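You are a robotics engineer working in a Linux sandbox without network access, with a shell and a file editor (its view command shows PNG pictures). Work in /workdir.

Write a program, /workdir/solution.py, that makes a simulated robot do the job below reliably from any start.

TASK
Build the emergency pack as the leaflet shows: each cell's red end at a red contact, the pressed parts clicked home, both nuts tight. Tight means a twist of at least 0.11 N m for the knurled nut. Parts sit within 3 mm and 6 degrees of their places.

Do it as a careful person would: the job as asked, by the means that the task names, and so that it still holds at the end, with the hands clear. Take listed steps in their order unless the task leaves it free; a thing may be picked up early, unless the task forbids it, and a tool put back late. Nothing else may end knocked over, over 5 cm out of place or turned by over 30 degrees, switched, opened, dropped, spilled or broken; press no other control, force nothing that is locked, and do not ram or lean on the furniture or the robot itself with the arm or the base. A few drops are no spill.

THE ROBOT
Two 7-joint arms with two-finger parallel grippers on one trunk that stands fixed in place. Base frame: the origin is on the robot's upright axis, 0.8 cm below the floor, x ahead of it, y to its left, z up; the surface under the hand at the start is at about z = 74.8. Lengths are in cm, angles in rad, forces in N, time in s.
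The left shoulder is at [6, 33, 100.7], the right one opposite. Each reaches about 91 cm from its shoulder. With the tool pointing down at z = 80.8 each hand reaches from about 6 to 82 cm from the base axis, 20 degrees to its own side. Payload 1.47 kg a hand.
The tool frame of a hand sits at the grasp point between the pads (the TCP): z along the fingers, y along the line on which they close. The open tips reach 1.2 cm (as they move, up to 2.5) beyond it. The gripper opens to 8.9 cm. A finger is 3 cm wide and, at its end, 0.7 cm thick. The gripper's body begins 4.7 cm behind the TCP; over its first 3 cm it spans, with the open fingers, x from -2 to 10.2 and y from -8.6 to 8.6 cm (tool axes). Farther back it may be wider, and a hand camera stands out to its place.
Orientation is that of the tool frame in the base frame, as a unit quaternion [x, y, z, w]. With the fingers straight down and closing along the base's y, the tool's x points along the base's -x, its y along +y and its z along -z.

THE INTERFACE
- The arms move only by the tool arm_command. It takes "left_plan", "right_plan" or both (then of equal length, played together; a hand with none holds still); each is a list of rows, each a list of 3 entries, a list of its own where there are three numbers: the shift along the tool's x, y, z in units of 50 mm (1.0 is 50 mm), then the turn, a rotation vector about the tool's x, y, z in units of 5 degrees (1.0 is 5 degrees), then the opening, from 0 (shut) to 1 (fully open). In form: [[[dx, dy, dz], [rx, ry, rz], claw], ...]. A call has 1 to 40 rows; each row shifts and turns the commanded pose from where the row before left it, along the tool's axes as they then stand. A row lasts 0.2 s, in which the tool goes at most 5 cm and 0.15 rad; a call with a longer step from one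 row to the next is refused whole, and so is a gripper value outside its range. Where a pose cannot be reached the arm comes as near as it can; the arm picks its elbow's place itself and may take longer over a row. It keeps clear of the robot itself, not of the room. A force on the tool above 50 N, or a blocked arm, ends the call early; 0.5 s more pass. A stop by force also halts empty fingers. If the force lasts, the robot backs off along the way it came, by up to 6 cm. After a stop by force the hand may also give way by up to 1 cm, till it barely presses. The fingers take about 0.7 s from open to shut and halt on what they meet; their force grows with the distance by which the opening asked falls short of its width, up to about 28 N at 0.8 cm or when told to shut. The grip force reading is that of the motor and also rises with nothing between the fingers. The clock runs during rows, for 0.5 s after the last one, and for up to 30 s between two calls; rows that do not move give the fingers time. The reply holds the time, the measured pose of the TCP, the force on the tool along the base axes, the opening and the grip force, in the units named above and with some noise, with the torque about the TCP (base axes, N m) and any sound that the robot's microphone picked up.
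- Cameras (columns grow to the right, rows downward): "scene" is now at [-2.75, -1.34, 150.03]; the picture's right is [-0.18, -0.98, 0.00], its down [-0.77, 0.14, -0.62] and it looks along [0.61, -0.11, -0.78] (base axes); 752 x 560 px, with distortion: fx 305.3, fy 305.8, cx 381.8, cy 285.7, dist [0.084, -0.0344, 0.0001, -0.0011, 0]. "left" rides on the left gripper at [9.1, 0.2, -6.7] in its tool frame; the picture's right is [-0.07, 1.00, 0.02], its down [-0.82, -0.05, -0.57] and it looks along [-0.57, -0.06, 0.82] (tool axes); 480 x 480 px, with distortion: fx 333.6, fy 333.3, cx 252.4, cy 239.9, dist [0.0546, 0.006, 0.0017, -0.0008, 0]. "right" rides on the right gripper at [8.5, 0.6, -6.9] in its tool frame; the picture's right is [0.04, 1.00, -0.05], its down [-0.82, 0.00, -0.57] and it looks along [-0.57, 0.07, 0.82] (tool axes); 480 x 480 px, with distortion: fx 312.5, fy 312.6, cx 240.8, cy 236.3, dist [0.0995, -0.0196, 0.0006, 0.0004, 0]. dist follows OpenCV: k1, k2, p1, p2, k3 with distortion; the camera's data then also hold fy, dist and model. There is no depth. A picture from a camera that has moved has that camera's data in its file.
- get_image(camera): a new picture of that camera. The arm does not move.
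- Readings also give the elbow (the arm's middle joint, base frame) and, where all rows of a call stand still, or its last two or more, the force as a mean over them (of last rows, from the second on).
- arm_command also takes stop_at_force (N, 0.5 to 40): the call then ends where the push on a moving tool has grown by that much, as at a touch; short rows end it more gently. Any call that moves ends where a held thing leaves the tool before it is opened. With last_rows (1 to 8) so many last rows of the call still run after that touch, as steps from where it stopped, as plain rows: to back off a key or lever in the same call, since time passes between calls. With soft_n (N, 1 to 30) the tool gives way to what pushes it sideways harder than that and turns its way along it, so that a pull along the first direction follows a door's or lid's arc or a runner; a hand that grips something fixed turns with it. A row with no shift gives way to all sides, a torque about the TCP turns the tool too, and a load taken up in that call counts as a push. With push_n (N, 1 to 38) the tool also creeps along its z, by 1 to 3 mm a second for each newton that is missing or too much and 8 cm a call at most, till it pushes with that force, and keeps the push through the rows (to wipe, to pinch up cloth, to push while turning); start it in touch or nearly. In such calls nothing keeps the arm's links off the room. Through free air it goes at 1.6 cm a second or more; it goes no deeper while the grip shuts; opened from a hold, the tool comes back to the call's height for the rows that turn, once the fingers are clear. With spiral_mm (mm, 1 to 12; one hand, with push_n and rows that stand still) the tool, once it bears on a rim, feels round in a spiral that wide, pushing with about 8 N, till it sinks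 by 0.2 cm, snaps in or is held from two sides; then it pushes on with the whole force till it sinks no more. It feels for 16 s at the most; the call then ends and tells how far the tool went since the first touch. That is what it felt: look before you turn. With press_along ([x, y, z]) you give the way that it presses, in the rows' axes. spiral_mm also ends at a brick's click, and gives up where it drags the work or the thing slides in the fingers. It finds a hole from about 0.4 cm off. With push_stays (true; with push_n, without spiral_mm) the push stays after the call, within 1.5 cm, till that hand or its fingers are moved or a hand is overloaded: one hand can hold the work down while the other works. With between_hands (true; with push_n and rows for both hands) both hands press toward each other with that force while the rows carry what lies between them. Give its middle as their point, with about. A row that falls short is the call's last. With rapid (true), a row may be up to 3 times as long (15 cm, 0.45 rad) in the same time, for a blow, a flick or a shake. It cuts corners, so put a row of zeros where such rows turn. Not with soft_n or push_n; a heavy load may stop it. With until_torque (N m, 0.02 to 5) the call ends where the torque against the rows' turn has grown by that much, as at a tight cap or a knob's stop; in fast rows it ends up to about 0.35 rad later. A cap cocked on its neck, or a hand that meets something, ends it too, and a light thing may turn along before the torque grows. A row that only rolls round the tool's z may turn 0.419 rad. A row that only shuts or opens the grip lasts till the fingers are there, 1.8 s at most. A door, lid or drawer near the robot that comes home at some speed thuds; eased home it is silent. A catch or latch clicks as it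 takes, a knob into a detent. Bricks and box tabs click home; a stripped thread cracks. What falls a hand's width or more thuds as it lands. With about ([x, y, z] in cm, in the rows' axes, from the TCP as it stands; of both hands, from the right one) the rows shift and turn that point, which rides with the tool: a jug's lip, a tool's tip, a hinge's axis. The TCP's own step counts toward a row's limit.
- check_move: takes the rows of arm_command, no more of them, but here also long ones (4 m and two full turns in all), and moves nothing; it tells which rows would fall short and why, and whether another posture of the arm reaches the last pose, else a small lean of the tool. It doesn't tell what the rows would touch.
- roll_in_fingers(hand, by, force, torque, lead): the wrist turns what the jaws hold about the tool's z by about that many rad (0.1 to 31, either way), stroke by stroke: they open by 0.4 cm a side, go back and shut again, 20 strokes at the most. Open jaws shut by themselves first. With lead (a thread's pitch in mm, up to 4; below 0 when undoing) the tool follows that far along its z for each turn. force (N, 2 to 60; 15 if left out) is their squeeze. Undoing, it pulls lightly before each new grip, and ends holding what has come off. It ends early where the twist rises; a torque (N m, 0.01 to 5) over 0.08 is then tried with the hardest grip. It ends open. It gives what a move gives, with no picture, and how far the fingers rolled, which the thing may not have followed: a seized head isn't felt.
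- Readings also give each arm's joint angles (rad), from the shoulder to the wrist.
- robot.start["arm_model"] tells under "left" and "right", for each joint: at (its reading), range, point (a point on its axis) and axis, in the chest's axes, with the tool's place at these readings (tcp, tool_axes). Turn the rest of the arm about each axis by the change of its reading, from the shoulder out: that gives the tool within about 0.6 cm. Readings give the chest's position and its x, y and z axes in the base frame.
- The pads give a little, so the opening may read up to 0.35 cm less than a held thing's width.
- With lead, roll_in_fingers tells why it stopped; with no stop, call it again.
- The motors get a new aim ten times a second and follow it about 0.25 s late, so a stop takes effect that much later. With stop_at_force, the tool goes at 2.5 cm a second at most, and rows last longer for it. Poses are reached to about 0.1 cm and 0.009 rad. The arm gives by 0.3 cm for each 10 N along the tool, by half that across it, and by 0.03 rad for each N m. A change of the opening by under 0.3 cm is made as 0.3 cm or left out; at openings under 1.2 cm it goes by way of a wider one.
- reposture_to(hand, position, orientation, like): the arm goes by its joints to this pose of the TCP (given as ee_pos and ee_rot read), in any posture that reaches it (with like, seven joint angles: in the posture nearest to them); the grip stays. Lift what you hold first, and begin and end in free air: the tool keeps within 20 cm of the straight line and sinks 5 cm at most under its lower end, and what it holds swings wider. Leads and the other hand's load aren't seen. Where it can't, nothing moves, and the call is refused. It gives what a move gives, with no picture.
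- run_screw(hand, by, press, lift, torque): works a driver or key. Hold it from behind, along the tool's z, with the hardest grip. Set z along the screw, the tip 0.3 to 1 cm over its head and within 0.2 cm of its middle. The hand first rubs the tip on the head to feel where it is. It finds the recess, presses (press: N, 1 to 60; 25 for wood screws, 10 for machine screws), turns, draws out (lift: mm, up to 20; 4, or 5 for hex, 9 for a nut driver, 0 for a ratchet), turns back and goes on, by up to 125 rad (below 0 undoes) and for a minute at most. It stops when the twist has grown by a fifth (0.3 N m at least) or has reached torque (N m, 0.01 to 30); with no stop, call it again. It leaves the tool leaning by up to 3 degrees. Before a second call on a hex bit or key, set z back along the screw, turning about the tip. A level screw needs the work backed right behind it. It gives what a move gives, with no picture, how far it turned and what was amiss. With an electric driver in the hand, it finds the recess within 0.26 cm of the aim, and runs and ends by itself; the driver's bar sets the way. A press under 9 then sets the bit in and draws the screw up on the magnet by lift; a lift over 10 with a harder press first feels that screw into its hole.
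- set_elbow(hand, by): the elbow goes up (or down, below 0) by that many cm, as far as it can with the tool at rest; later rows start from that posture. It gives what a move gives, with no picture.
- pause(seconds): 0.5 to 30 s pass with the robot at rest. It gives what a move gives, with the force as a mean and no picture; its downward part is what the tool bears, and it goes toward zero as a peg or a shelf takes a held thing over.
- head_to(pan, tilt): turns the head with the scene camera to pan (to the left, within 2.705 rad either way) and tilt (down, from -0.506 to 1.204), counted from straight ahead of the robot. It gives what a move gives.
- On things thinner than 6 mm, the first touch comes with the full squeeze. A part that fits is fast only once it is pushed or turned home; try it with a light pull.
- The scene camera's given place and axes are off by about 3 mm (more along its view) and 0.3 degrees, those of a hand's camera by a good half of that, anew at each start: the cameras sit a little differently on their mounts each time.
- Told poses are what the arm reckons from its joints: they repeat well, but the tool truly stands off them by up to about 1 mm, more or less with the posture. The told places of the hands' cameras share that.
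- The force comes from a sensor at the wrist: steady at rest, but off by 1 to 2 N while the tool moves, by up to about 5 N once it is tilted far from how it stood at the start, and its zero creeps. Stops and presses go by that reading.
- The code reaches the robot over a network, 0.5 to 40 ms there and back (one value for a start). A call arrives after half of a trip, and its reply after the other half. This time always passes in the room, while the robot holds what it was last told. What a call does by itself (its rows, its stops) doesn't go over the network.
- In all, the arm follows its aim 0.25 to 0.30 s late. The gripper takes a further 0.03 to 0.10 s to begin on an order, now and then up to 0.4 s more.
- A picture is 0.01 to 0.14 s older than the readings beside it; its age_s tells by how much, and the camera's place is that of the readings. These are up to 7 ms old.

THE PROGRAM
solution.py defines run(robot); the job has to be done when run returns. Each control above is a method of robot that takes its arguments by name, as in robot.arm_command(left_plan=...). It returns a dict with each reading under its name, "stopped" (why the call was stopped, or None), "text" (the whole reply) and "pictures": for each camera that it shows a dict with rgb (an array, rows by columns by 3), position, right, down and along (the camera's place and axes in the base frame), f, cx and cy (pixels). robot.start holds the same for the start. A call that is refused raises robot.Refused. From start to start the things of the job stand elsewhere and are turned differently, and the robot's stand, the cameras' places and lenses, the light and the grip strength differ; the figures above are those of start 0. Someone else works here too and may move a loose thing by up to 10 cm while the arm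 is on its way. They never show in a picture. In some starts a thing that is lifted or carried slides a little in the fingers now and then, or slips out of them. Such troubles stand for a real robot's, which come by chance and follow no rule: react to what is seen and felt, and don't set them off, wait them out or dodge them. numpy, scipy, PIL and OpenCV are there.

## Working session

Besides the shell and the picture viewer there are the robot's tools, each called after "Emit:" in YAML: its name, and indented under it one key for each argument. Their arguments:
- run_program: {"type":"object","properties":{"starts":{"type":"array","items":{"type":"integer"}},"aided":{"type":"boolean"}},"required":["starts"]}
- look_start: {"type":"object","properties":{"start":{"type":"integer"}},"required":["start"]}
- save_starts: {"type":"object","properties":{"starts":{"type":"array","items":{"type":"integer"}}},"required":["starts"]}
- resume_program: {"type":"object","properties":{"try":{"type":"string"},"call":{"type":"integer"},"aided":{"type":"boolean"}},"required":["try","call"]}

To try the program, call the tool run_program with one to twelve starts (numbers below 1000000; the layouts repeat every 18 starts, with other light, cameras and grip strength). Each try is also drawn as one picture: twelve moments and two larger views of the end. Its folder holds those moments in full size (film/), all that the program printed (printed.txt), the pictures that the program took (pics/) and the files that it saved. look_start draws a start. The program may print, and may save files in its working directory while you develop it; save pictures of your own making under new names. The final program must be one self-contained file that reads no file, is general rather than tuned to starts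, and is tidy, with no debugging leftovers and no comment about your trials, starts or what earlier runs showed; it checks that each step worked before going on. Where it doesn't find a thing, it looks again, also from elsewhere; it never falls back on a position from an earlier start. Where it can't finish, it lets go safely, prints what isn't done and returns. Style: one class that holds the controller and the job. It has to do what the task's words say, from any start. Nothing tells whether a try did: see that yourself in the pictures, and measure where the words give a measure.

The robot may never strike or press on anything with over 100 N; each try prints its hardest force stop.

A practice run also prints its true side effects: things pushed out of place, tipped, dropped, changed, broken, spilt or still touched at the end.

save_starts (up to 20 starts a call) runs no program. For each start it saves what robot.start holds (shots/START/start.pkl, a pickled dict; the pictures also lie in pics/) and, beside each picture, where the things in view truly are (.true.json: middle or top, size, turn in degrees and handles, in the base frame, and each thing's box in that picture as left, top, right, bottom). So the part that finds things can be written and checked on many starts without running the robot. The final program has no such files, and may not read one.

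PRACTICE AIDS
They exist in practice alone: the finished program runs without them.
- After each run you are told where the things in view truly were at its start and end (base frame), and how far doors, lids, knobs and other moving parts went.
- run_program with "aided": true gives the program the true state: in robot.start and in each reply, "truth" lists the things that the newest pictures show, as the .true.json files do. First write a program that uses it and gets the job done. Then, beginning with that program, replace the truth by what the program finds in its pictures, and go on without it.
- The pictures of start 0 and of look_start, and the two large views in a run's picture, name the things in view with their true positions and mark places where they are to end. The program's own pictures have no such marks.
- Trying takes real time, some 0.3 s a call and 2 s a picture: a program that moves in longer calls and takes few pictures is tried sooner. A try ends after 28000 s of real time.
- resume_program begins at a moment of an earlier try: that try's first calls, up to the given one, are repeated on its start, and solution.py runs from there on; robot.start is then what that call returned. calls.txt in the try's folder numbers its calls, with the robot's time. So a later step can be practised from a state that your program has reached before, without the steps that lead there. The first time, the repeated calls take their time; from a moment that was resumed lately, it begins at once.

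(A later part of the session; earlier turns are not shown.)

```bash
cd /workdir && ls && ls src dev runs && cat src/a_head.py
```

```text
__pycache__
c1.py
c2.py
cam.py
dev
fing.py
g1.py
g2.py
g3.py
meas.py
mont.py
pics
pr.sh
runs
shots
solution.py
src
start0
t1.py
tools_truth.py
v
vis.py
dev:
__pycache__
base0.py
e1.py
e10.py
e2.py
e3.py
e4.py
e5.py
e6.py
e7.py
e8.py
e9.py
x0.py

runs:
002_start1
003_start1
005_start1
006_start1
007_start0
007_start1
007_start10
007_start11
007_start2
007_start3
007_start4
007_start5
007_start6
007_start7
007_start8
007_start9
008_start5
009_start7
010_start7
011_start25
011_start7
012_start25
013_start25
014_start7

src:
a_head.py
c_see.py
"""Builds the emergency pack in the order of its leaflet.

The hand cameras find each part by matching a model of it to colours and edges. A part is taken from above, felt into
its seat and pressed till it clicks; the nuts are run down to a set twist. A part that lies on its side or out of
straight reach is first stood on a free spot of the table.

Lengths are in cm, forces in N. A pose is a 4 x 4 matrix in the base frame unless it is said otherwise. The frame of a
part lies in the middle of its foot; the x of the chassis points to its green end.
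"""
from itertools import product
from types import SimpleNamespace as Record

import cv2
import numpy as np
from numpy.linalg import inv, norm
from scipy.spatial.transform import Rotation


# ---------------------------------------------------------------------------------------------------------- geometry

def frame(position=(0, 0, 0), axes=np.eye(3)):
    pose = np.eye(4)
    pose[:3, :3], pose[:3, 3] = axes, position
    return pose


def rotation(vector):
    return cv2.Rodrigues(np.array(vector, float))[0]


def rotation_vector(axes):
    return Rotation.from_matrix(axes).as_rotvec()


def squared_up(axes):
    """The rotation nearest to axes that were rounded."""
    u, _, v = np.linalg.svd(axes)
    return u @ v


def shift(x=0.0, y=0.0, z=0.0):
    return frame((x, y, z))


def turn(axis, degrees):
    return frame(axes=rotation(np.eye(3)["xyz".index(axis)] * np.radians(degrees)))


def carry(pose, points):
    return np.asarray(points, float) @ pose[:3, :3].T + pose[:3, 3]


def spun(places, yaws):
    """Level poses at these places, turned by these angles (rad)."""
    poses = np.tile(np.eye(4), (len(places), 1, 1))
    poses[:, 0, 0] = poses[:, 1, 1] = np.cos(yaws)
    poses[:, 1, 0], poses[:, 0, 1] = np.sin(yaws), -np.sin(yaws)
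    poses[:, :3, 3] = places
    return poses


def angle(a, b):
    """Degrees between two unit vectors."""
    return np.degrees(np.arccos(np.clip(np.dot(a, b), -1, 1)))


def ramp(value, zero, one):
    return np.clip((value - zero) / (one - zero), 0, 1)


def box(length, width, foot, top, x=0.0, y=0.0):
    """A convex solid, given by the corners of its two end faces."""
    return np.array([[(x + a * length / 2, y + b * width / 2, z) for a, b in ((-1, -1), (1, -1), (1, 1), (-1, 1))]
                     for z in (foot, top)])


def rod(radius, foot, top, x=0.0, y=0.0):
    around = np.linspace(0, 2 * np.pi, 24 if radius > 0.55 else 12, endpoint=False)
    return np.array([[(x + radius * np.cos(a), y + radius * np.sin(a), z) for a in around] for z in (foot, top)])


def faces(solid):
    """The outward planes of a solid: its sides, then its two ends."""
    low, high = solid
    end = np.cross(low[1] - low[0], low[2] - low[1])
    normals = np.r_[np.cross(np.roll(low, -1, 0) - low, high - low), [end, end]]
    points = np.r_[low, [low[0], high[0]]]
    normals *= (np.sign(((points - solid.mean((0, 1))) * normals).sum(1)) / norm(normals, axis=1))[:, None]
    return np.c_[normals, -(normals * points).sum(1)]


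def body(solids):
    planes = [faces(solid) for solid in solids]
    return Record(planes=np.concatenate(planes), starts=np.cumsum([0] + [len(p) for p in planes[:-1]]))


def distance(solids, points):
    """How far each point is outside a body, at least."""
    return np.maximum.reduceat(points @ solids.planes[:, :3].T + solids.planes[:, 3], solids.starts, axis=1).min(1)


def hidden(solids, points, eye):
    """Which points a body hides from the eye."""
    near = points @ solids.planes[:, :3].T + solids.planes[:, 3] + 0.005
    far = solids.planes[:, :3] @ eye + solids.planes[:, 3] + 0.005
    crossing = near / (near - far + 1e-12)
    enters = np.maximum.reduceat(np.where(near > 0, np.where(far > 0, 2, crossing), 0), solids.starts, axis=1)
    leaves = np.minimum.reduceat(np.where((near <= 0) & (far > 0), crossing, 1), solids.starts, axis=1)
    return (enters < leaves).any(1)


def model(pieces, spacing=0.2):
    """Samples along the edges of coloured solids, each with the normals of the two faces that meet there."""
    rows = []
    for colour, solid in pieces:
        (low, high), normals = solid, faces(solid)[:, :3]
        n = len(low)
        margin = np.clip(np.median(np.ptp(solid, axis=(0, 1))) / 5, 0.25, 1.5)
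        channel = COLOURS.index(colour) if colour else -1
        for i, j in zip(range(n), np.roll(range(n), -1)):
            for a, b, other in ((low[i], low[j], n), (high[i], high[j], n + 1), (low[j], high[j], j)):
                count = max(1, int(norm(b - a) / spacing))
                rows += [np.r_[a + (b - a) * (k + 0.5) / count, (b - a) / count, normals[i], normals[other],
                               n < 8 or other >= n, channel, margin] for k in range(count)]
    rows = np.random.default_rng(0).permutation(rows)
    channel = rows[:, 13].astype(int)
    return Record(pieces=pieces, body=body([solid for _, solid in pieces]), points=rows[:, :3], steps=rows[:, 3:6],
                  normals=(rows[:, 6:9], rows[:, 9:12]), sharp=rows[:, 12] > 0, channel=channel, margin=rows[:, 14],
                  few=np.concatenate([np.flatnonzero(channel == c)[:200] for c in range(len(COLOURS))]))


# ---------------------------------------------------------------------------------------------------------- the pack

HUES = {"red": (-8, 17), "orange": (22, 9), "yellow": (52, 13), "green": (130, 22), "blue": (213, 19),
        "purple": (267, 26)}                    # middle and half width, degrees
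COLOURS = [*HUES, "white", "black"]
TABLE_RGB = np.array([110.0, 140.0, 120.0], np.float32)
UP = np.array([0.0, 0.0, 1.0])
UPRIGHT, ON_SIDE, ON_END, ON_HEAD = np.eye(4), turn("y", 90), turn("x", 90), turn("x", 180)


def part(pieces, hold, size, tip, repeats, lead, seated=0.35, marks=(), rests=(UPRIGHT,)):
    """What is known of a kind of part.

    pieces: its coloured solids, the main one first. hold, size: the middle and the size of what the fingers take.
    tip: the height of the finger tips over its foot. repeats: the turn after which it looks the same, 0 if round.
    lead: how high over its seat it is still free; seated: how high over it, at most, once it has found its way in.
    marks: spots on its faces as (middle, normal, radius, 1 if pale or -1 if dark). rests: the ways it can lie.
    """
    return Record(model=model(pieces), hold=np.array(hold, float), size=np.array(size), tip=tip, repeats=repeats,
                  lead=lead, seated=seated, marks=marks, rests=rests)


def fixture(pieces, spacing, repeats=360):
    return Record(model=model(pieces, spacing), repeats=repeats, marks=(), rests=(UPRIGHT,))


def terminal(colour, length, screws):
    return part([(colour, box(1.3, length, 0, 1.5))], (0, 0, 0.75), (1.3, length, 1.5), tip=0.6, repeats=180, lead=1.2,
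                marks=[((0, y, 1.5), UP, 0.29, 1) for y in screws], rests=(UPRIGHT, ON_SIDE, ON_END, ON_HEAD))


def lying(solid):
    return solid[..., [2, 0, 1]]


CHASSIS = [("white", box(35.7, 7.85, -0.6, 0)), (None, box(32.2, 4.6, 0, 0.5)),
           ("orange", box(1.3, 2.7, 0.5, 0.8, -12.8)), ("green", box(1.3, 1.9, 0.5, 0.8, 12.8)),
           *[("black", box(2.5, 1.2, 0, 0.4, x, y)) for x in (-9.75, 9.75) for y in (-2.9, 2.9)],
           *[("black", box(1.2, 3, 0, 0.4, x)) for x in (-16.7, 16.7)],
           *[(None, rod(*stud, x)) for stud in ((0.5, 0.5, 2.6), (0.24, 2.6, 4)) for x in (-14.9, 14.9)],
           *[(None, box(0.8, 3.4, 0.5, 0.8, x)) for x in (-9.8, -5)],
           *[(None, box(0.2, 1.4, 0.5, 2.4, x)) for x in (-3.8, 3.4)],
           *[("red", box(0.2, 1.4, 0.5, 2.4, x)) for x in (3, 10.2)],
           *[(None, box(0.6, 0.3, 0.5, 1.8, x, y)) for x in (-2.8, 2, 4.4, 9.2) for y in (-1.08, 1.08)],
           *[(None, box(0.6, 1.86, 0.5, 0.8, x)) for x in (-2.8, 2, 4.4, 9.2)]]

KINDS = {
    "chassis": fixture(CHASSIS, 0.3),
    "leaflet": fixture([("white", np.array([[(x, 0, 0), (x, 15, 26), (x, 15, 25), (x, 0.5, 0)] for x in (-21, 21)]))],
                       1),
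    "tray": fixture([("black", box(8, 7, 0, 0.5))], 0.4, repeats=180),
    "hood": part([("white", box(23.2, 4.6, 0, 3)), (None, rod(0.23, 3, 3.7))], (0, 0, 1.5), (23.2, 4.6, 3), tip=1.3,
                 repeats=180, lead=2.8, seated=0.45, marks=[((0, 0, 3.3), UP, 0.3, -1)]),
    "cover": part([("blue", box(4.4, 4.6, 0, 2.4))], (0, 0, 1.2), (4.4, 4.6, 2.4), tip=0.9, repeats=360, lead=3.4,
                  seated=0.3, marks=[((1, 0, 2.4), UP, 0.33, -1), ((2.2, 0, 1.1), (1, 0, 0), 0.6, -1)],
                  rests=(UPRIGHT, ON_SIDE, inv(ON_SIDE), ON_END, inv(ON_END), ON_HEAD)),
    "board": part([("blue", box(5.8, 3.4, 0, 0.16)), ("yellow", box(1.87, 2.17, 0.16, 1.62, -0.75, 0.2)),
                   (None, rod(0.3, 0.16, 0.88, -2.4, 1))], (-0.5, 0.2, 1), (1.95, 2.2, 1.3), tip=0.5, repeats=360,
                  lead=1.3),
    "cell": part([("purple", lying(rod(0.9, -3.25, 1.9, 0, 0.9))), ("red", lying(rod(0.9, 1.9, 3.1, 0, 0.9)))],
                 (0, 0, 0.9), (6.5, 1.8, 1.8), tip=0.3, repeats=360, lead=2.1, seated=1.15),
    "mains terminal": terminal("orange", 2.7, (-0.8, 0, 0.8)),
    "lamp terminal": terminal("green", 1.9, (-0.4, 0.4)),
    "fuse": part([("red", box(1, 2, 0, 1.5))], (0, 0, 0.75), (1, 2, 1.5), tip=0.7, repeats=180, lead=1.9,
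                 marks=[((0, y, 1.5), UP, 0.3, 1) for y in (-0.42, 0.42)], rests=(UPRIGHT, ON_SIDE, ON_END, ON_HEAD)),
    "button": part([("yellow", rod(0.78, 0, 1.2))], (0, 0, 0.6), (1.6, 1.6, 1.2), tip=0.3, repeats=0, lead=1.3,
                   seated=0.4, marks=[((0, 0, 0), -UP, 0.25, -1)], rests=(UPRIGHT, ON_SIDE, ON_HEAD)),
    "nut": part([("black", rod(1.12, 1, 2.2)), (None, rod(0.63, 0, 1))], (0, 0, 1.6), (2.2, 2.2, 1.2), tip=0.95,
                repeats=0, lead=1.7, seated=0.75, marks=[((0, 0, 2.2), UP, 0.26, -1), ((0, 0, 0), -UP, 0.26, -1)],
                rests=(UPRIGHT, ON_SIDE, ON_HEAD)),
}
SEARCH_ORDER = ["hood", "cover", "board", "cell", "mains terminal", "fuse", "button", "lamp terminal", "nut"]

# The leaflet's steps: each part with its seat in the frame of the chassis.
STEPS = [("board", shift(-7.4, 0, 0.8)), ("fuse", shift(-5.6, 0.4, 0.96)),
         ("cell", shift(-0.42, 0, 0.8)), ("cell", shift(6.78, 0, 0.8)),
         ("mains terminal", shift(-12.8, 0, 0.8)), ("lamp terminal", shift(12.8, 0, 0.8)),
         ("hood", shift(0, 0, 0.5)), ("button", shift(0, 0, 3.5)),
         ("cover", shift(-13.9, 0, 0.5) @ turn("z", 180)), ("cover", shift(13.9, 0, 0.5)),
         ("nut", shift(-14.9, 0, 2.9)), ("nut", shift(14.9, 0, 2.9))]
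NUT_TWIST = 0.17                                # N m
NUT_PITCH = 0.8                                 # mm
BENCH = ((-60, 60), (-36, 44))                  # the table round the jig; a wall stands at its right end
ROUGH_TABLE_HEIGHT = 74.4                       # where the search for the jig begins

# --------------------------------------------------------------------------------------------------------- the robot

HANDS = ("left", "right")
FULL_OPENING = 8.9
DOWN = turn("y", 180)


def tip_depth(opening):
    """How far the finger tips reach beyond the TCP."""
    return np.sqrt(5.5 ** 2 - ((opening - 1.9) / 2) ** 2) - 3


class PackBuilder:
    """Sees, plans and moves; a step that goes wrong raises RuntimeError and is taken up anew."""
```

```bash
cd /workdir && cat src/c_see.py && cat t1.py
```

```text
    # ------------------------------------------------------------------------------------------------------ pictures

    def look(self, hand):
        return self.make_view(hand, self.robot.get_image(camera=hand)["pictures"][hand])

    @staticmethod
    def camera_pose(picture):
        return frame(picture["position"], squared_up(np.array([picture[k] for k in ("right", "down", "along")]).T))

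    def make_view(self, hand, picture):
        """A picture with its camera, the pixels that the fingers leave free, and how much each is of each colour."""
        arm, told = self.arms[hand], self.camera_pose(picture)
        view = Record(hand=hand, told=told, camera=told @ arm.camera_error, tool=told @ inv(arm.camera_mount),
                      focal=np.array([picture["f"], picture["fy"]]), centre=np.array([picture["cx"], picture["cy"]]),
                      lens=np.array(picture["dist"], float), opening=self.opening(hand),
                      image=cv2.GaussianBlur(picture["rgb"].astype(np.float32), (0, 0), 0.6))
        view.free = np.zeros(view.image.shape[:2], bool)
        view.free[3:-3, 3:-3] = True
        half, tip = view.opening / 2, tip_depth(view.opening)
        for width, thickness, back, front in ((3.1, 0.75, 4, 0), (1.9, 1.5, 4, 0.6), (3.2, 2.6, 5, 3), (3.2, 6, 9, 5)):
            for side in (-1, 1):
                finger = box(width, thickness, tip - back, tip - front, 0, side * (half + thickness / 2))
                view.free &= ~self.shadow(view, carry(view.tool, finger), 4)
        if arm.gains is None:
            table = [(x, y, ROUGH_TABLE_HEIGHT) for x in range(34, 64) for y in range(-44, 45)]
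            row, column = self.pixels(view, table)
            arm.gains = TABLE_RGB / np.median(view.image[row, column][view.free[row, column]], axis=0)
        view.colours = self.colour_maps(view.image * arm.gains + 2)
        return view

    @staticmethod
    def colour_maps(image):
        def chroma(rgb):
            return (rgb @ np.array([1, -0.5 + 0.866j, -0.5 - 0.866j], np.complex64)) / rgb.max(-1)

        tint, brightness = chroma(image), image.mean(2)
        hue, strength, unlike_table = np.degrees(np.angle(tint)), abs(tint), abs(tint - chroma(TABLE_RGB))
        brightness /= np.percentile(brightness[unlike_table <= max(0.05, np.percentile(unlike_table, 5))], 60)
        maps = [ramp(abs((hue - middle + 180) % 360 - 180), half + 7, half)
                * (ramp(strength, 0.22, 0.3) if name == "green" else ramp(strength, 0.13, 0.25))
                for name, (middle, half) in HUES.items()]
        grey = ramp(unlike_table, 0.05, 0.11) * ramp(strength, 0.27, 0.2)
        black = np.maximum(grey * ramp(brightness, 1.3, 1.05), ramp(brightness, 0.65, 0.45) * ramp(strength, 0.45, 0.35))
        return np.stack([*maps, grey * ramp(brightness, 0.55, 0.85), black], axis=-1)

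    @staticmethod
    def project(view, points):
        local = (np.asarray(points, float) - view.camera[:3, 3]) @ view.camera[:3, :3]
        x, y = (np.clip(local[..., k] / np.maximum(local[..., 2], 0.1), -20, 20) for k in (0, 1))
        k1, k2, p1, p2, k3 = view.lens
        r = np.minimum(x * x + y * y, 1.5)
        scale = 1 + r * (k1 + r * (k2 + r * k3)) + 2 * (p1 * y + p2 * x)
        return np.stack([x * scale + p2 * r, y * scale + p1 * r], axis=-1) * view.focal + view.centre

    def pixels(self, view, points):
        """Rows and columns of points; what is out of sight falls on the border."""
        at = np.clip(self.project(view, points) + 0.5, 0, np.array(view.free.shape[::-1]) - 1).astype(int)
        return at[..., 1], at[..., 0]

    @staticmethod
    def sample(image, at):
        at = at.astype(np.float32)
        return cv2.remap(image, at[..., 0], at[..., 1], cv2.INTER_LINEAR, borderMode=cv2.BORDER_REPLICATE)

    def shadow(self, view, solid, border):
        """The pixels that a solid covers, and a border round them."""
        low, high = solid
        ends = zip([*low, *high, *low], [*np.roll(low, 1, 0), *np.roll(high, 1, 0), *high])
        outline = self.project(view, np.concatenate([np.linspace(a, b, 6) for a, b in ends]))
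        hull = cv2.convexHull(np.round(outline).astype(np.int32))
        mask = cv2.fillConvexPoly(np.zeros(view.free.shape, np.uint8), hull, 1)
        return cv2.polylines(mask, [hull], True, 1, 2 * border) > 0

    def without(self, views, things):
        """Copies of the views in which these things have lost their colours."""
        copies = [Record(**{**vars(view), "colours": view.colours.copy()}) for view in views]
        for view, thing in product(copies, things):
            for _, solid in KINDS[thing.name].model.pieces:
                view.colours[self.shadow(view, carry(thing.pose, solid), 3)] = 0
        return copies

    def find_edges(self, view, points, steps, reach):
        """For each edge sample: pixels to the likeliest edge across it, its weight, and pixels per cm of shift."""
        at = self.project(view, points)
        along = self.project(view, points + steps / 2) - self.project(view, points - steps / 2)
        length = norm(along, axis=1) + 1e-9
        across = along[:, ::-1] * [1, -1] / length[:, None]
        offsets = np.arange(-reach - 1, reach + 1.1, 0.5)
        line = at[:, None] + offsets[:, None] * across[:, None]
        profile = sum(self.sample(view.image, line + k * along[:, None] / 3) for k in (-1, 0, 1)) / 3
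        slope = norm(profile[:, 2:] - profile[:, :-2], axis=2)
        before, here, after, offsets = slope[:, :-2], slope[:, 1:-1], slope[:, 2:], offsets[2:-2]
        peaks = np.where((here >= before) & (here > after), np.sqrt(here) / (1 + (1.2 * offsets / reach) ** 2), 0)
        best = np.arange(len(points)), peaks.argmax(1)
        found = peaks[best] > 0
        fraction = 0.25 * (after - before)[best] / np.maximum((2 * here - before - after)[best], 1e-3)
        share = np.minimum(length, 6) / 6
        gain = np.stack([((self.project(view, points + 0.01 * axis) - at) * across).sum(1) for axis in np.eye(3)], 1)
        return Record(offset=offsets[best[1]] + fraction * found, share=share, across=across, gain=gain / 0.01,
                      weight=share * found * ramp(here[best], 2, 8))

    @staticmethod
    def finger_edges(view):
        """Samples along the edges of the finger pads that a hand's camera sees."""
        lines = [((-1.1, 0.008, -0.17), (1.1, 0.008, -0.17), 12), ((-1.463, 0.008, -3.2), (-1.463, 0.008, -0.5), 16),
                 ((1.491, 0.37, -0.179), (1.491, 0.63, -0.179), 5), ((1.579, 0.705, -1.2), (1.579, 0.705, -0.4), 8)]
        steps = np.concatenate([np.tile(np.subtract(b, a) / n, (n, 1)) for a, b, n in lines])
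        points = np.concatenate([np.linspace(a, b, n, endpoint=False) for a, b, n in lines]) + steps / 2
        points += (0, view.opening / 2, tip_depth(view.opening))
        mirror = [1, -1, 1]
        return carry(view.tool, np.r_[points, points * mirror]), np.r_[steps, steps * mirror] @ view.tool[:3, :3].T

    def calibrate(self, hand, views):
        """Finds how the camera truly sits on the hand, from where it sees the fingers."""
        first = views[0]
        points, steps = self.finger_edges(first)
        across = self.find_edges(first, points, steps, 2).across
        grey = cv2.GaussianBlur(np.log(first.image.mean(2) + 10), (0, 0), 1.5)
        slopes = np.dstack([cv2.Sobel(grey, -1, 1, 0), cv2.Sobel(grey, -1, 0, 1)])
        shifts = np.array(list(product(np.arange(-0.6, 0.61, 0.06), repeat=3)))
        seen = self.sample(slopes, self.project(first, points - (shifts @ first.camera[:3, :3].T)[:, None]))
        error = np.r_[shifts[abs((seen * across).sum(2)).sum(1).argmax()], 0, 0, 0]
        prior = np.repeat([0.17, np.radians(0.17)], 3) ** -2
        for reach in (4, 3, 2, 2, 2):
            matrix, vector = np.diag(prior), -prior * error
            for view in views:
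                view.camera = view.told @ frame(error[:3], rotation(error[3:]))
                points, steps = self.finger_edges(view)
                edges, axes = self.find_edges(view, points, steps, reach), view.camera[:3, :3]
                inside = (abs(self.project(view, points) - view.centre) < view.centre.min() - 15).all(1)
                weight = inside * edges.weight / (1 + (4 * edges.offset / reach) ** 2) / 0.2 ** 2
                effect = -np.c_[edges.gain @ axes, np.cross(points - view.camera[:3, 3], edges.gain) @ axes]
                matrix += effect.T @ (effect * weight[:, None])
                vector += effect.T @ (weight * edges.offset)
            error = error + np.linalg.solve(matrix, vector)
        self.arms[hand].camera_error = frame(error[:3], rotation(error[3:]))

    # ------------------------------------------------------------------------------------------------ finding things

    def model_edges(self, shape, pose, view, reach):
        """The edges found near those that the view should show of a model, or None if it shows none."""
        eye = carry(inv(pose), view.camera[:3, 3])
        a, b = (((eye - shape.points) * normals).sum(1) > 0 for normals in shape.normals)
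        shown = np.flatnonzero(((a != b) | (a & shape.sharp)) & view.free[self.pixels(view, carry(pose, shape.points))])
        shown = shown[~hidden(shape.body, shape.points[shown], eye)]
        if not len(shown):
            return None
        points = carry(pose, shape.points[shown])
        edges = self.find_edges(view, points, shape.steps[shown] @ pose[:3, :3].T, reach)
        edges.points = points
        return edges

    def refine(self, shape, pose, views, slack, axes=np.eye(3), expected=None, reaches=(5, 4, 3, 2, 2)):
        """Fits a pose to the edges in the views; also returns the share of the model's edges that they bear out.

        slack: how far it may lie from the expected pose along (cm) and about (degrees) the given axes.
        """
        expected = pose if expected is None else expected
        prior = np.r_[slack[:3], np.radians(slack[3:])] ** -2
        middle = shape.points.mean(0)
        for reach in reaches:
            pivot = carry(pose, middle)
            back = np.r_[(carry(expected, middle) - pivot) @ axes,
                         rotation_vector(expected[:3, :3] @ pose[:3, :3].T) @ axes]
            matrix, vector, met, total = np.diag(prior), prior * back, 0, 1
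            for edges in filter(None, (self.model_edges(shape, pose, view, reach) for view in views)):
                weight = edges.weight / (1 + (3 * edges.offset / reach) ** 2) ** 2 / 0.5 ** 2
                effect = np.c_[edges.gain @ axes, np.cross(edges.points - pivot, edges.gain) @ axes]
                matrix += effect.T @ (effect * weight[:, None])
                vector += effect.T @ (weight * edges.offset)
                met += edges.weight @ ramp(abs(edges.offset), 1.5, 0.5)
                total += edges.share.sum()
            step = np.linalg.solve(matrix, vector)
            pose = frame(pivot + axes @ step[:3], rotation(axes @ step[3:])) @ frame(-pivot) @ pose
        return pose, met / total

    def outline_scores(self, shape, poses, views, tightness=1.0):
        """For each pose: how well the model's colours lie inside its outline and not outside it, from 0 to 1."""
        points, channel = shape.points[shape.few], shape.channel[shape.few]
        a, b = (normals[shape.few] for normals in shape.normals)
        outward = (a + b) * (1.2 * tightness * shape.margin[shape.few] / norm(a + b, axis=1))[:, None]
        groups, group = np.unique(channel, return_inverse=True)
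        gain, seen, whole = np.zeros((3, len(poses) * len(groups)))
        for view in views:
            near = np.flatnonzero((abs(self.project(view, poses[:, :3, 3]) - view.centre) < 1.7 * view.centre).all(1))
            axes, places = poses[near, :3, :3], poses[near, :3, 3]
            eyes = np.einsum("nji,nj->ni", axes, view.camera[:3, 3] - places)
            n, m = np.nonzero((eyes @ a.T > (points * a).sum(1)) != (eyes @ b.T > (points * b).sum(1)))
            inner, outer = (self.pixels(view, np.einsum("nij,nj->ni", axes[n], rim[m]) + places[n])
                            for rim in (points - outward, points + outward))
            free = view.free[inner] & view.free[outer]
            contrast = view.colours[(*inner, channel[m])] - view.colours[(*outer, channel[m])]
            slot = near[n] * len(groups) + group[m]
            gain += np.bincount(slot, contrast * free, len(gain))
            seen += np.bincount(slot, free, len(gain))
            whole = np.maximum(whole, np.bincount(slot, None, len(gain)))
        return (gain / np.maximum(seen, 0.5 * whole + 1)).reshape(len(poses), -1).mean(1)

    def mark_score(self, kind, pose, views):
        """Above 0 where the marks that should show at this pose do, below 0 where they are missing."""
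        ring = np.array([(np.cos(a), np.sin(a)) for a in np.linspace(0, 2 * np.pi, 16, endpoint=False)])
        gain, total = 0, 0.3
        for (middle, normal, radius, sign), view in product(kind.marks, views):
            sight = view.camera[:3, 3] - carry(pose, middle)
            flat = ring @ np.linalg.svd([normal])[2][1:]
            rings = carry(pose, [middle + 0.6 * radius * flat, middle + 1.45 * radius * flat])
            weight = ramp(sight @ pose[:3, :3] @ normal / norm(sight), 0.15, 0.5)
            weight *= view.free[self.pixels(view, rings)].all()
            inner, outer = np.log(self.sample(view.image, self.project(view, rings)).min(2) + 10)
            gain += weight * (2 * ramp(sign * (inner.mean() - np.median(outer)), 0, 0.25) - 1)
            total += weight
        return gain / total

    def guesses(self, kind, views, area, height):
        """Poses wherever a kind's main colour shows in the area, in each way it can lie and turned every way."""
        colour, solid = kind.model.pieces[0]
        middle, margin = solid.mean((0, 1)), kind.model.margin.max()
        origin, ranges = area
        grid = carry(origin, list(product(*(np.arange(low, high, 1.4 * margin) for low, high in ranges), [0])))
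        poses = []
        for rest in kind.rests:
            grid[:, 2] = height + carry(rest, middle)[2] - carry(rest, kind.model.points)[:, 2].min()
            shade, seen = np.zeros((2, len(grid)))
            for view in views:
                at = self.pixels(view, grid)
                shade += view.colours[(*at, COLOURS.index(colour))] * view.free[at]
                seen += view.free[at]
            shade /= seen + 0.1
            places = grid[[k for k in np.argsort(-shade)[:400] if shade[k] > 0.3]]
            span = np.radians(kind.repeats if abs(rest[2, 2]) > 0.5 else 360)
            yaws = np.linspace(0, span, int(span * np.ptp(solid, axis=(0, 1)).max() / 3 / margin) + 1, endpoint=False)
            poses.append(spun(np.repeat(places, len(yaws), 0), np.tile(yaws, len(places))) @ rest @ frame(-middle))
        return np.concatenate(poses)

    @staticmethod
    def alike(kind, pose, others, apart, degrees):
        """Which of the other poses show the same as this one, within a distance and an angle."""
        middle = kind.model.points.mean(0)
        same = norm(others[..., :3, :3] @ middle + others[..., :3, 3] - carry(pose, middle), axis=-1) < apart
        heading = others[..., :3, 0] @ pose[:3, 0]
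        heading = {0: 1, 180: abs(heading), 360: heading}[kind.repeats]
        return same & (np.minimum(heading, others[..., :3, 2] @ pose[:3, 2]) > np.cos(np.radians(degrees)))

    def best_few(self, kind, poses, scores, count, within):
        chosen, scores, least = [], scores.copy(), scores.max() - within
        while len(chosen) < count and scores.max() > least:
            chosen.append(scores.argmax())
            scores[self.alike(kind, poses[chosen[-1]], poses, 3 * kind.model.margin.max(), 35)] = -9
        return poses[chosen]

    def find(self, name, views, area, height, doubt=0.1):
        """The best match of a kind on a surface of that height, or None. The area is a frame with x and y ranges."""
        kind = KINDS[name]
        shape, margin = kind.model, kind.model.margin.max()
        poses = self.guesses(kind, views, area, height)
        if not len(poses):
            return None
        batches = np.array_split(poses, len(poses) // 1500 + 1)
        scores = np.concatenate([self.outline_scores(shape, batch, views) for batch in batches])
        poses = self.best_few(kind, poses, scores, 20, 0.3)
        middle, length, tries = shape.points.mean(0), np.ptp(shape.points, axis=0).max(), 50
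        for spread in np.geomspace(0.6 * margin, 0.08, 3 + int(3 * margin)):
            noise = self.random.normal(size=(len(poses) * tries, 4)) * spread * [1, 1, min(1, 2 * doubt), 3 / length]
            noise[::tries] = 0
            trials = np.repeat(poses, tries, 0)
            pivots = trials[:, :3, :3] @ middle + trials[:, :3, 3]
            trials[:, :3, 3] -= pivots
            trials = spun(pivots + noise[:, :3], noise[:, 3]) @ trials
            scores = self.outline_scores(shape, trials, views, min(1, 0.3 + 2 * spread / margin)).reshape(-1, tries)
            poses, scores = trials[np.arange(len(poses)) * tries + scores.argmax(1)], scores.max(1)
        matches = []
        for pose in self.best_few(kind, poses, scores, 10, 0.2):
            resting = shift(z=height - carry(pose, shape.points)[:, 2].min()) @ pose
            pose, support = self.refine(shape, pose, views, (1, 1, doubt, 0.1, 0.1, 10), expected=resting)
            matches.append(self.judge(name, pose, support, views))
        return max(matches, key=lambda match: match.score + 0.2 * match.marks + 0.04 * match.pose[2, 2])

    def judge(self, name, pose, support, views):
        outline = self.outline_scores(KINDS[name].model, pose[None], views, 0.6)[0]
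        return Record(name=name, pose=pose, score=(outline + support) / 2, support=support,
                      marks=self.mark_score(KINDS[name], pose, views))

import pickle,sys,time,numpy as np
src=open('src/a_head.py').read()+open('src/c_see.py').read()
exec(src)
np.set_printoptions(suppress=True,precision=2,linewidth=170)
TN={'chassis':'pack chassis','board':'charger board','fuse':'plug-in fuse','cell':'battery cell','hood':'long hood','button':'test button','cover':'end cover','nut':'knurled nut'}
def make(s):
    b=PackBuilder(); d=pickle.load(open(f'shots/{s}/start.pkl','rb')); b.random=np.random.default_rng(0); b.w=8.88; b.opening=lambda h:b.w
    b.arms={h:Record(camera_error=np.eye(4),gains=None,camera_mount=inv(frame(d[h+'_ee_pos'],Rotation.from_quat(d[h+'_ee_rot']).as_matrix()))@b.camera_pose(d['pictures'][h])) for h in HANDS}
    S=[x for x in pickle.load(open(f'runs/007_start{s}/shots.pkl','rb')) if x['name'][-2:] in('62','66')]
    Vs=[b.make_view(x['cam'],x['pic']) for x in S]
    for h in HANDS: b.calibrate(h,[V for V in Vs[1::2] if V.hand==h]+[b.make_view(h,d['pictures'][h])])
    return b,Vs,[t for x in S for t in x['read']['truth']]
def cmp(m,truth):
    if m is None: return 'None'
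    P=carry(m.pose,(KINDS[m.name].model.points.max(0)+KINDS[m.name].model.points.min(0))/2)
    ts=[t for t in truth if t['name']==TN.get(m.name,m.name)]
    s=f"{m.name[:5]} {m.score:.2f}/{m.support:.2f}/{m.marks:.1f}"
    if not ts: return s+f" {P.round(1)}"
    t=min(ts,key=lambda t:norm(t['centre']-P)); ax=m.pose[:2,0] if abs(m.pose[2,2])>.5 else m.pose[:2,2]; rp=(KINDS[m.name].repeats if abs(m.pose[2,2])>.5 else 360) or 1
    dy=(np.degrees(np.arctan2(ax[1],ax[0]))-t['yaw']+rp/2)%rp-rp/2; e=norm((P-t['centre'])[:2]); tl=angle(m.pose[:3,2],UP)
    bad=e>.3 or abs(dy)>6 or (abs(tl-t['tilt'])>3 and m.name not in('cell','leaflet'))
    return s+(f" !!d={P-t['centre']} yaw{dy:.0f} tilt{tl:.0f}/{t['tilt']}" if bad else '')
if __name__=='__main__':
  for s in eval(sys.argv[1]):
    t0=time.time(); b,Vs,truth=make(s); out=[]
    C=b.find('chassis',Vs,(np.eye(4),((40,85),(-35,35))),ROUGH_TABLE_HEIGHT,1); out.append(cmp(C,truth)); Z=C.pose[2,3]-.6
    out.append(f"dz {C.pose[2,3]-[t for t in truth if t['name']=='pack chassis'][0]['foot_top_z'][0]:.2f}")
    Vs=b.without(Vs,[C]); Lf=b.find('leaflet',Vs,(C.pose,BENCH),Z); out.append(cmp(Lf,truth)); Vs=b.without(Vs,[Lf])
    out.append(cmp(b.find('tray',Vs,(C.pose,BENCH),Z),truth))
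    for n in SEARCH_ORDER:
        for i in range(sum(k==n for k,_ in STEPS)):
            m=b.find(n,Vs,(C.pose,BENCH),Z); out.append(cmp(m,truth))
            if m: Vs=b.without(Vs,[m])
    print(s,f'{time.time()-t0:.0f}s',' | '.join(out))
```

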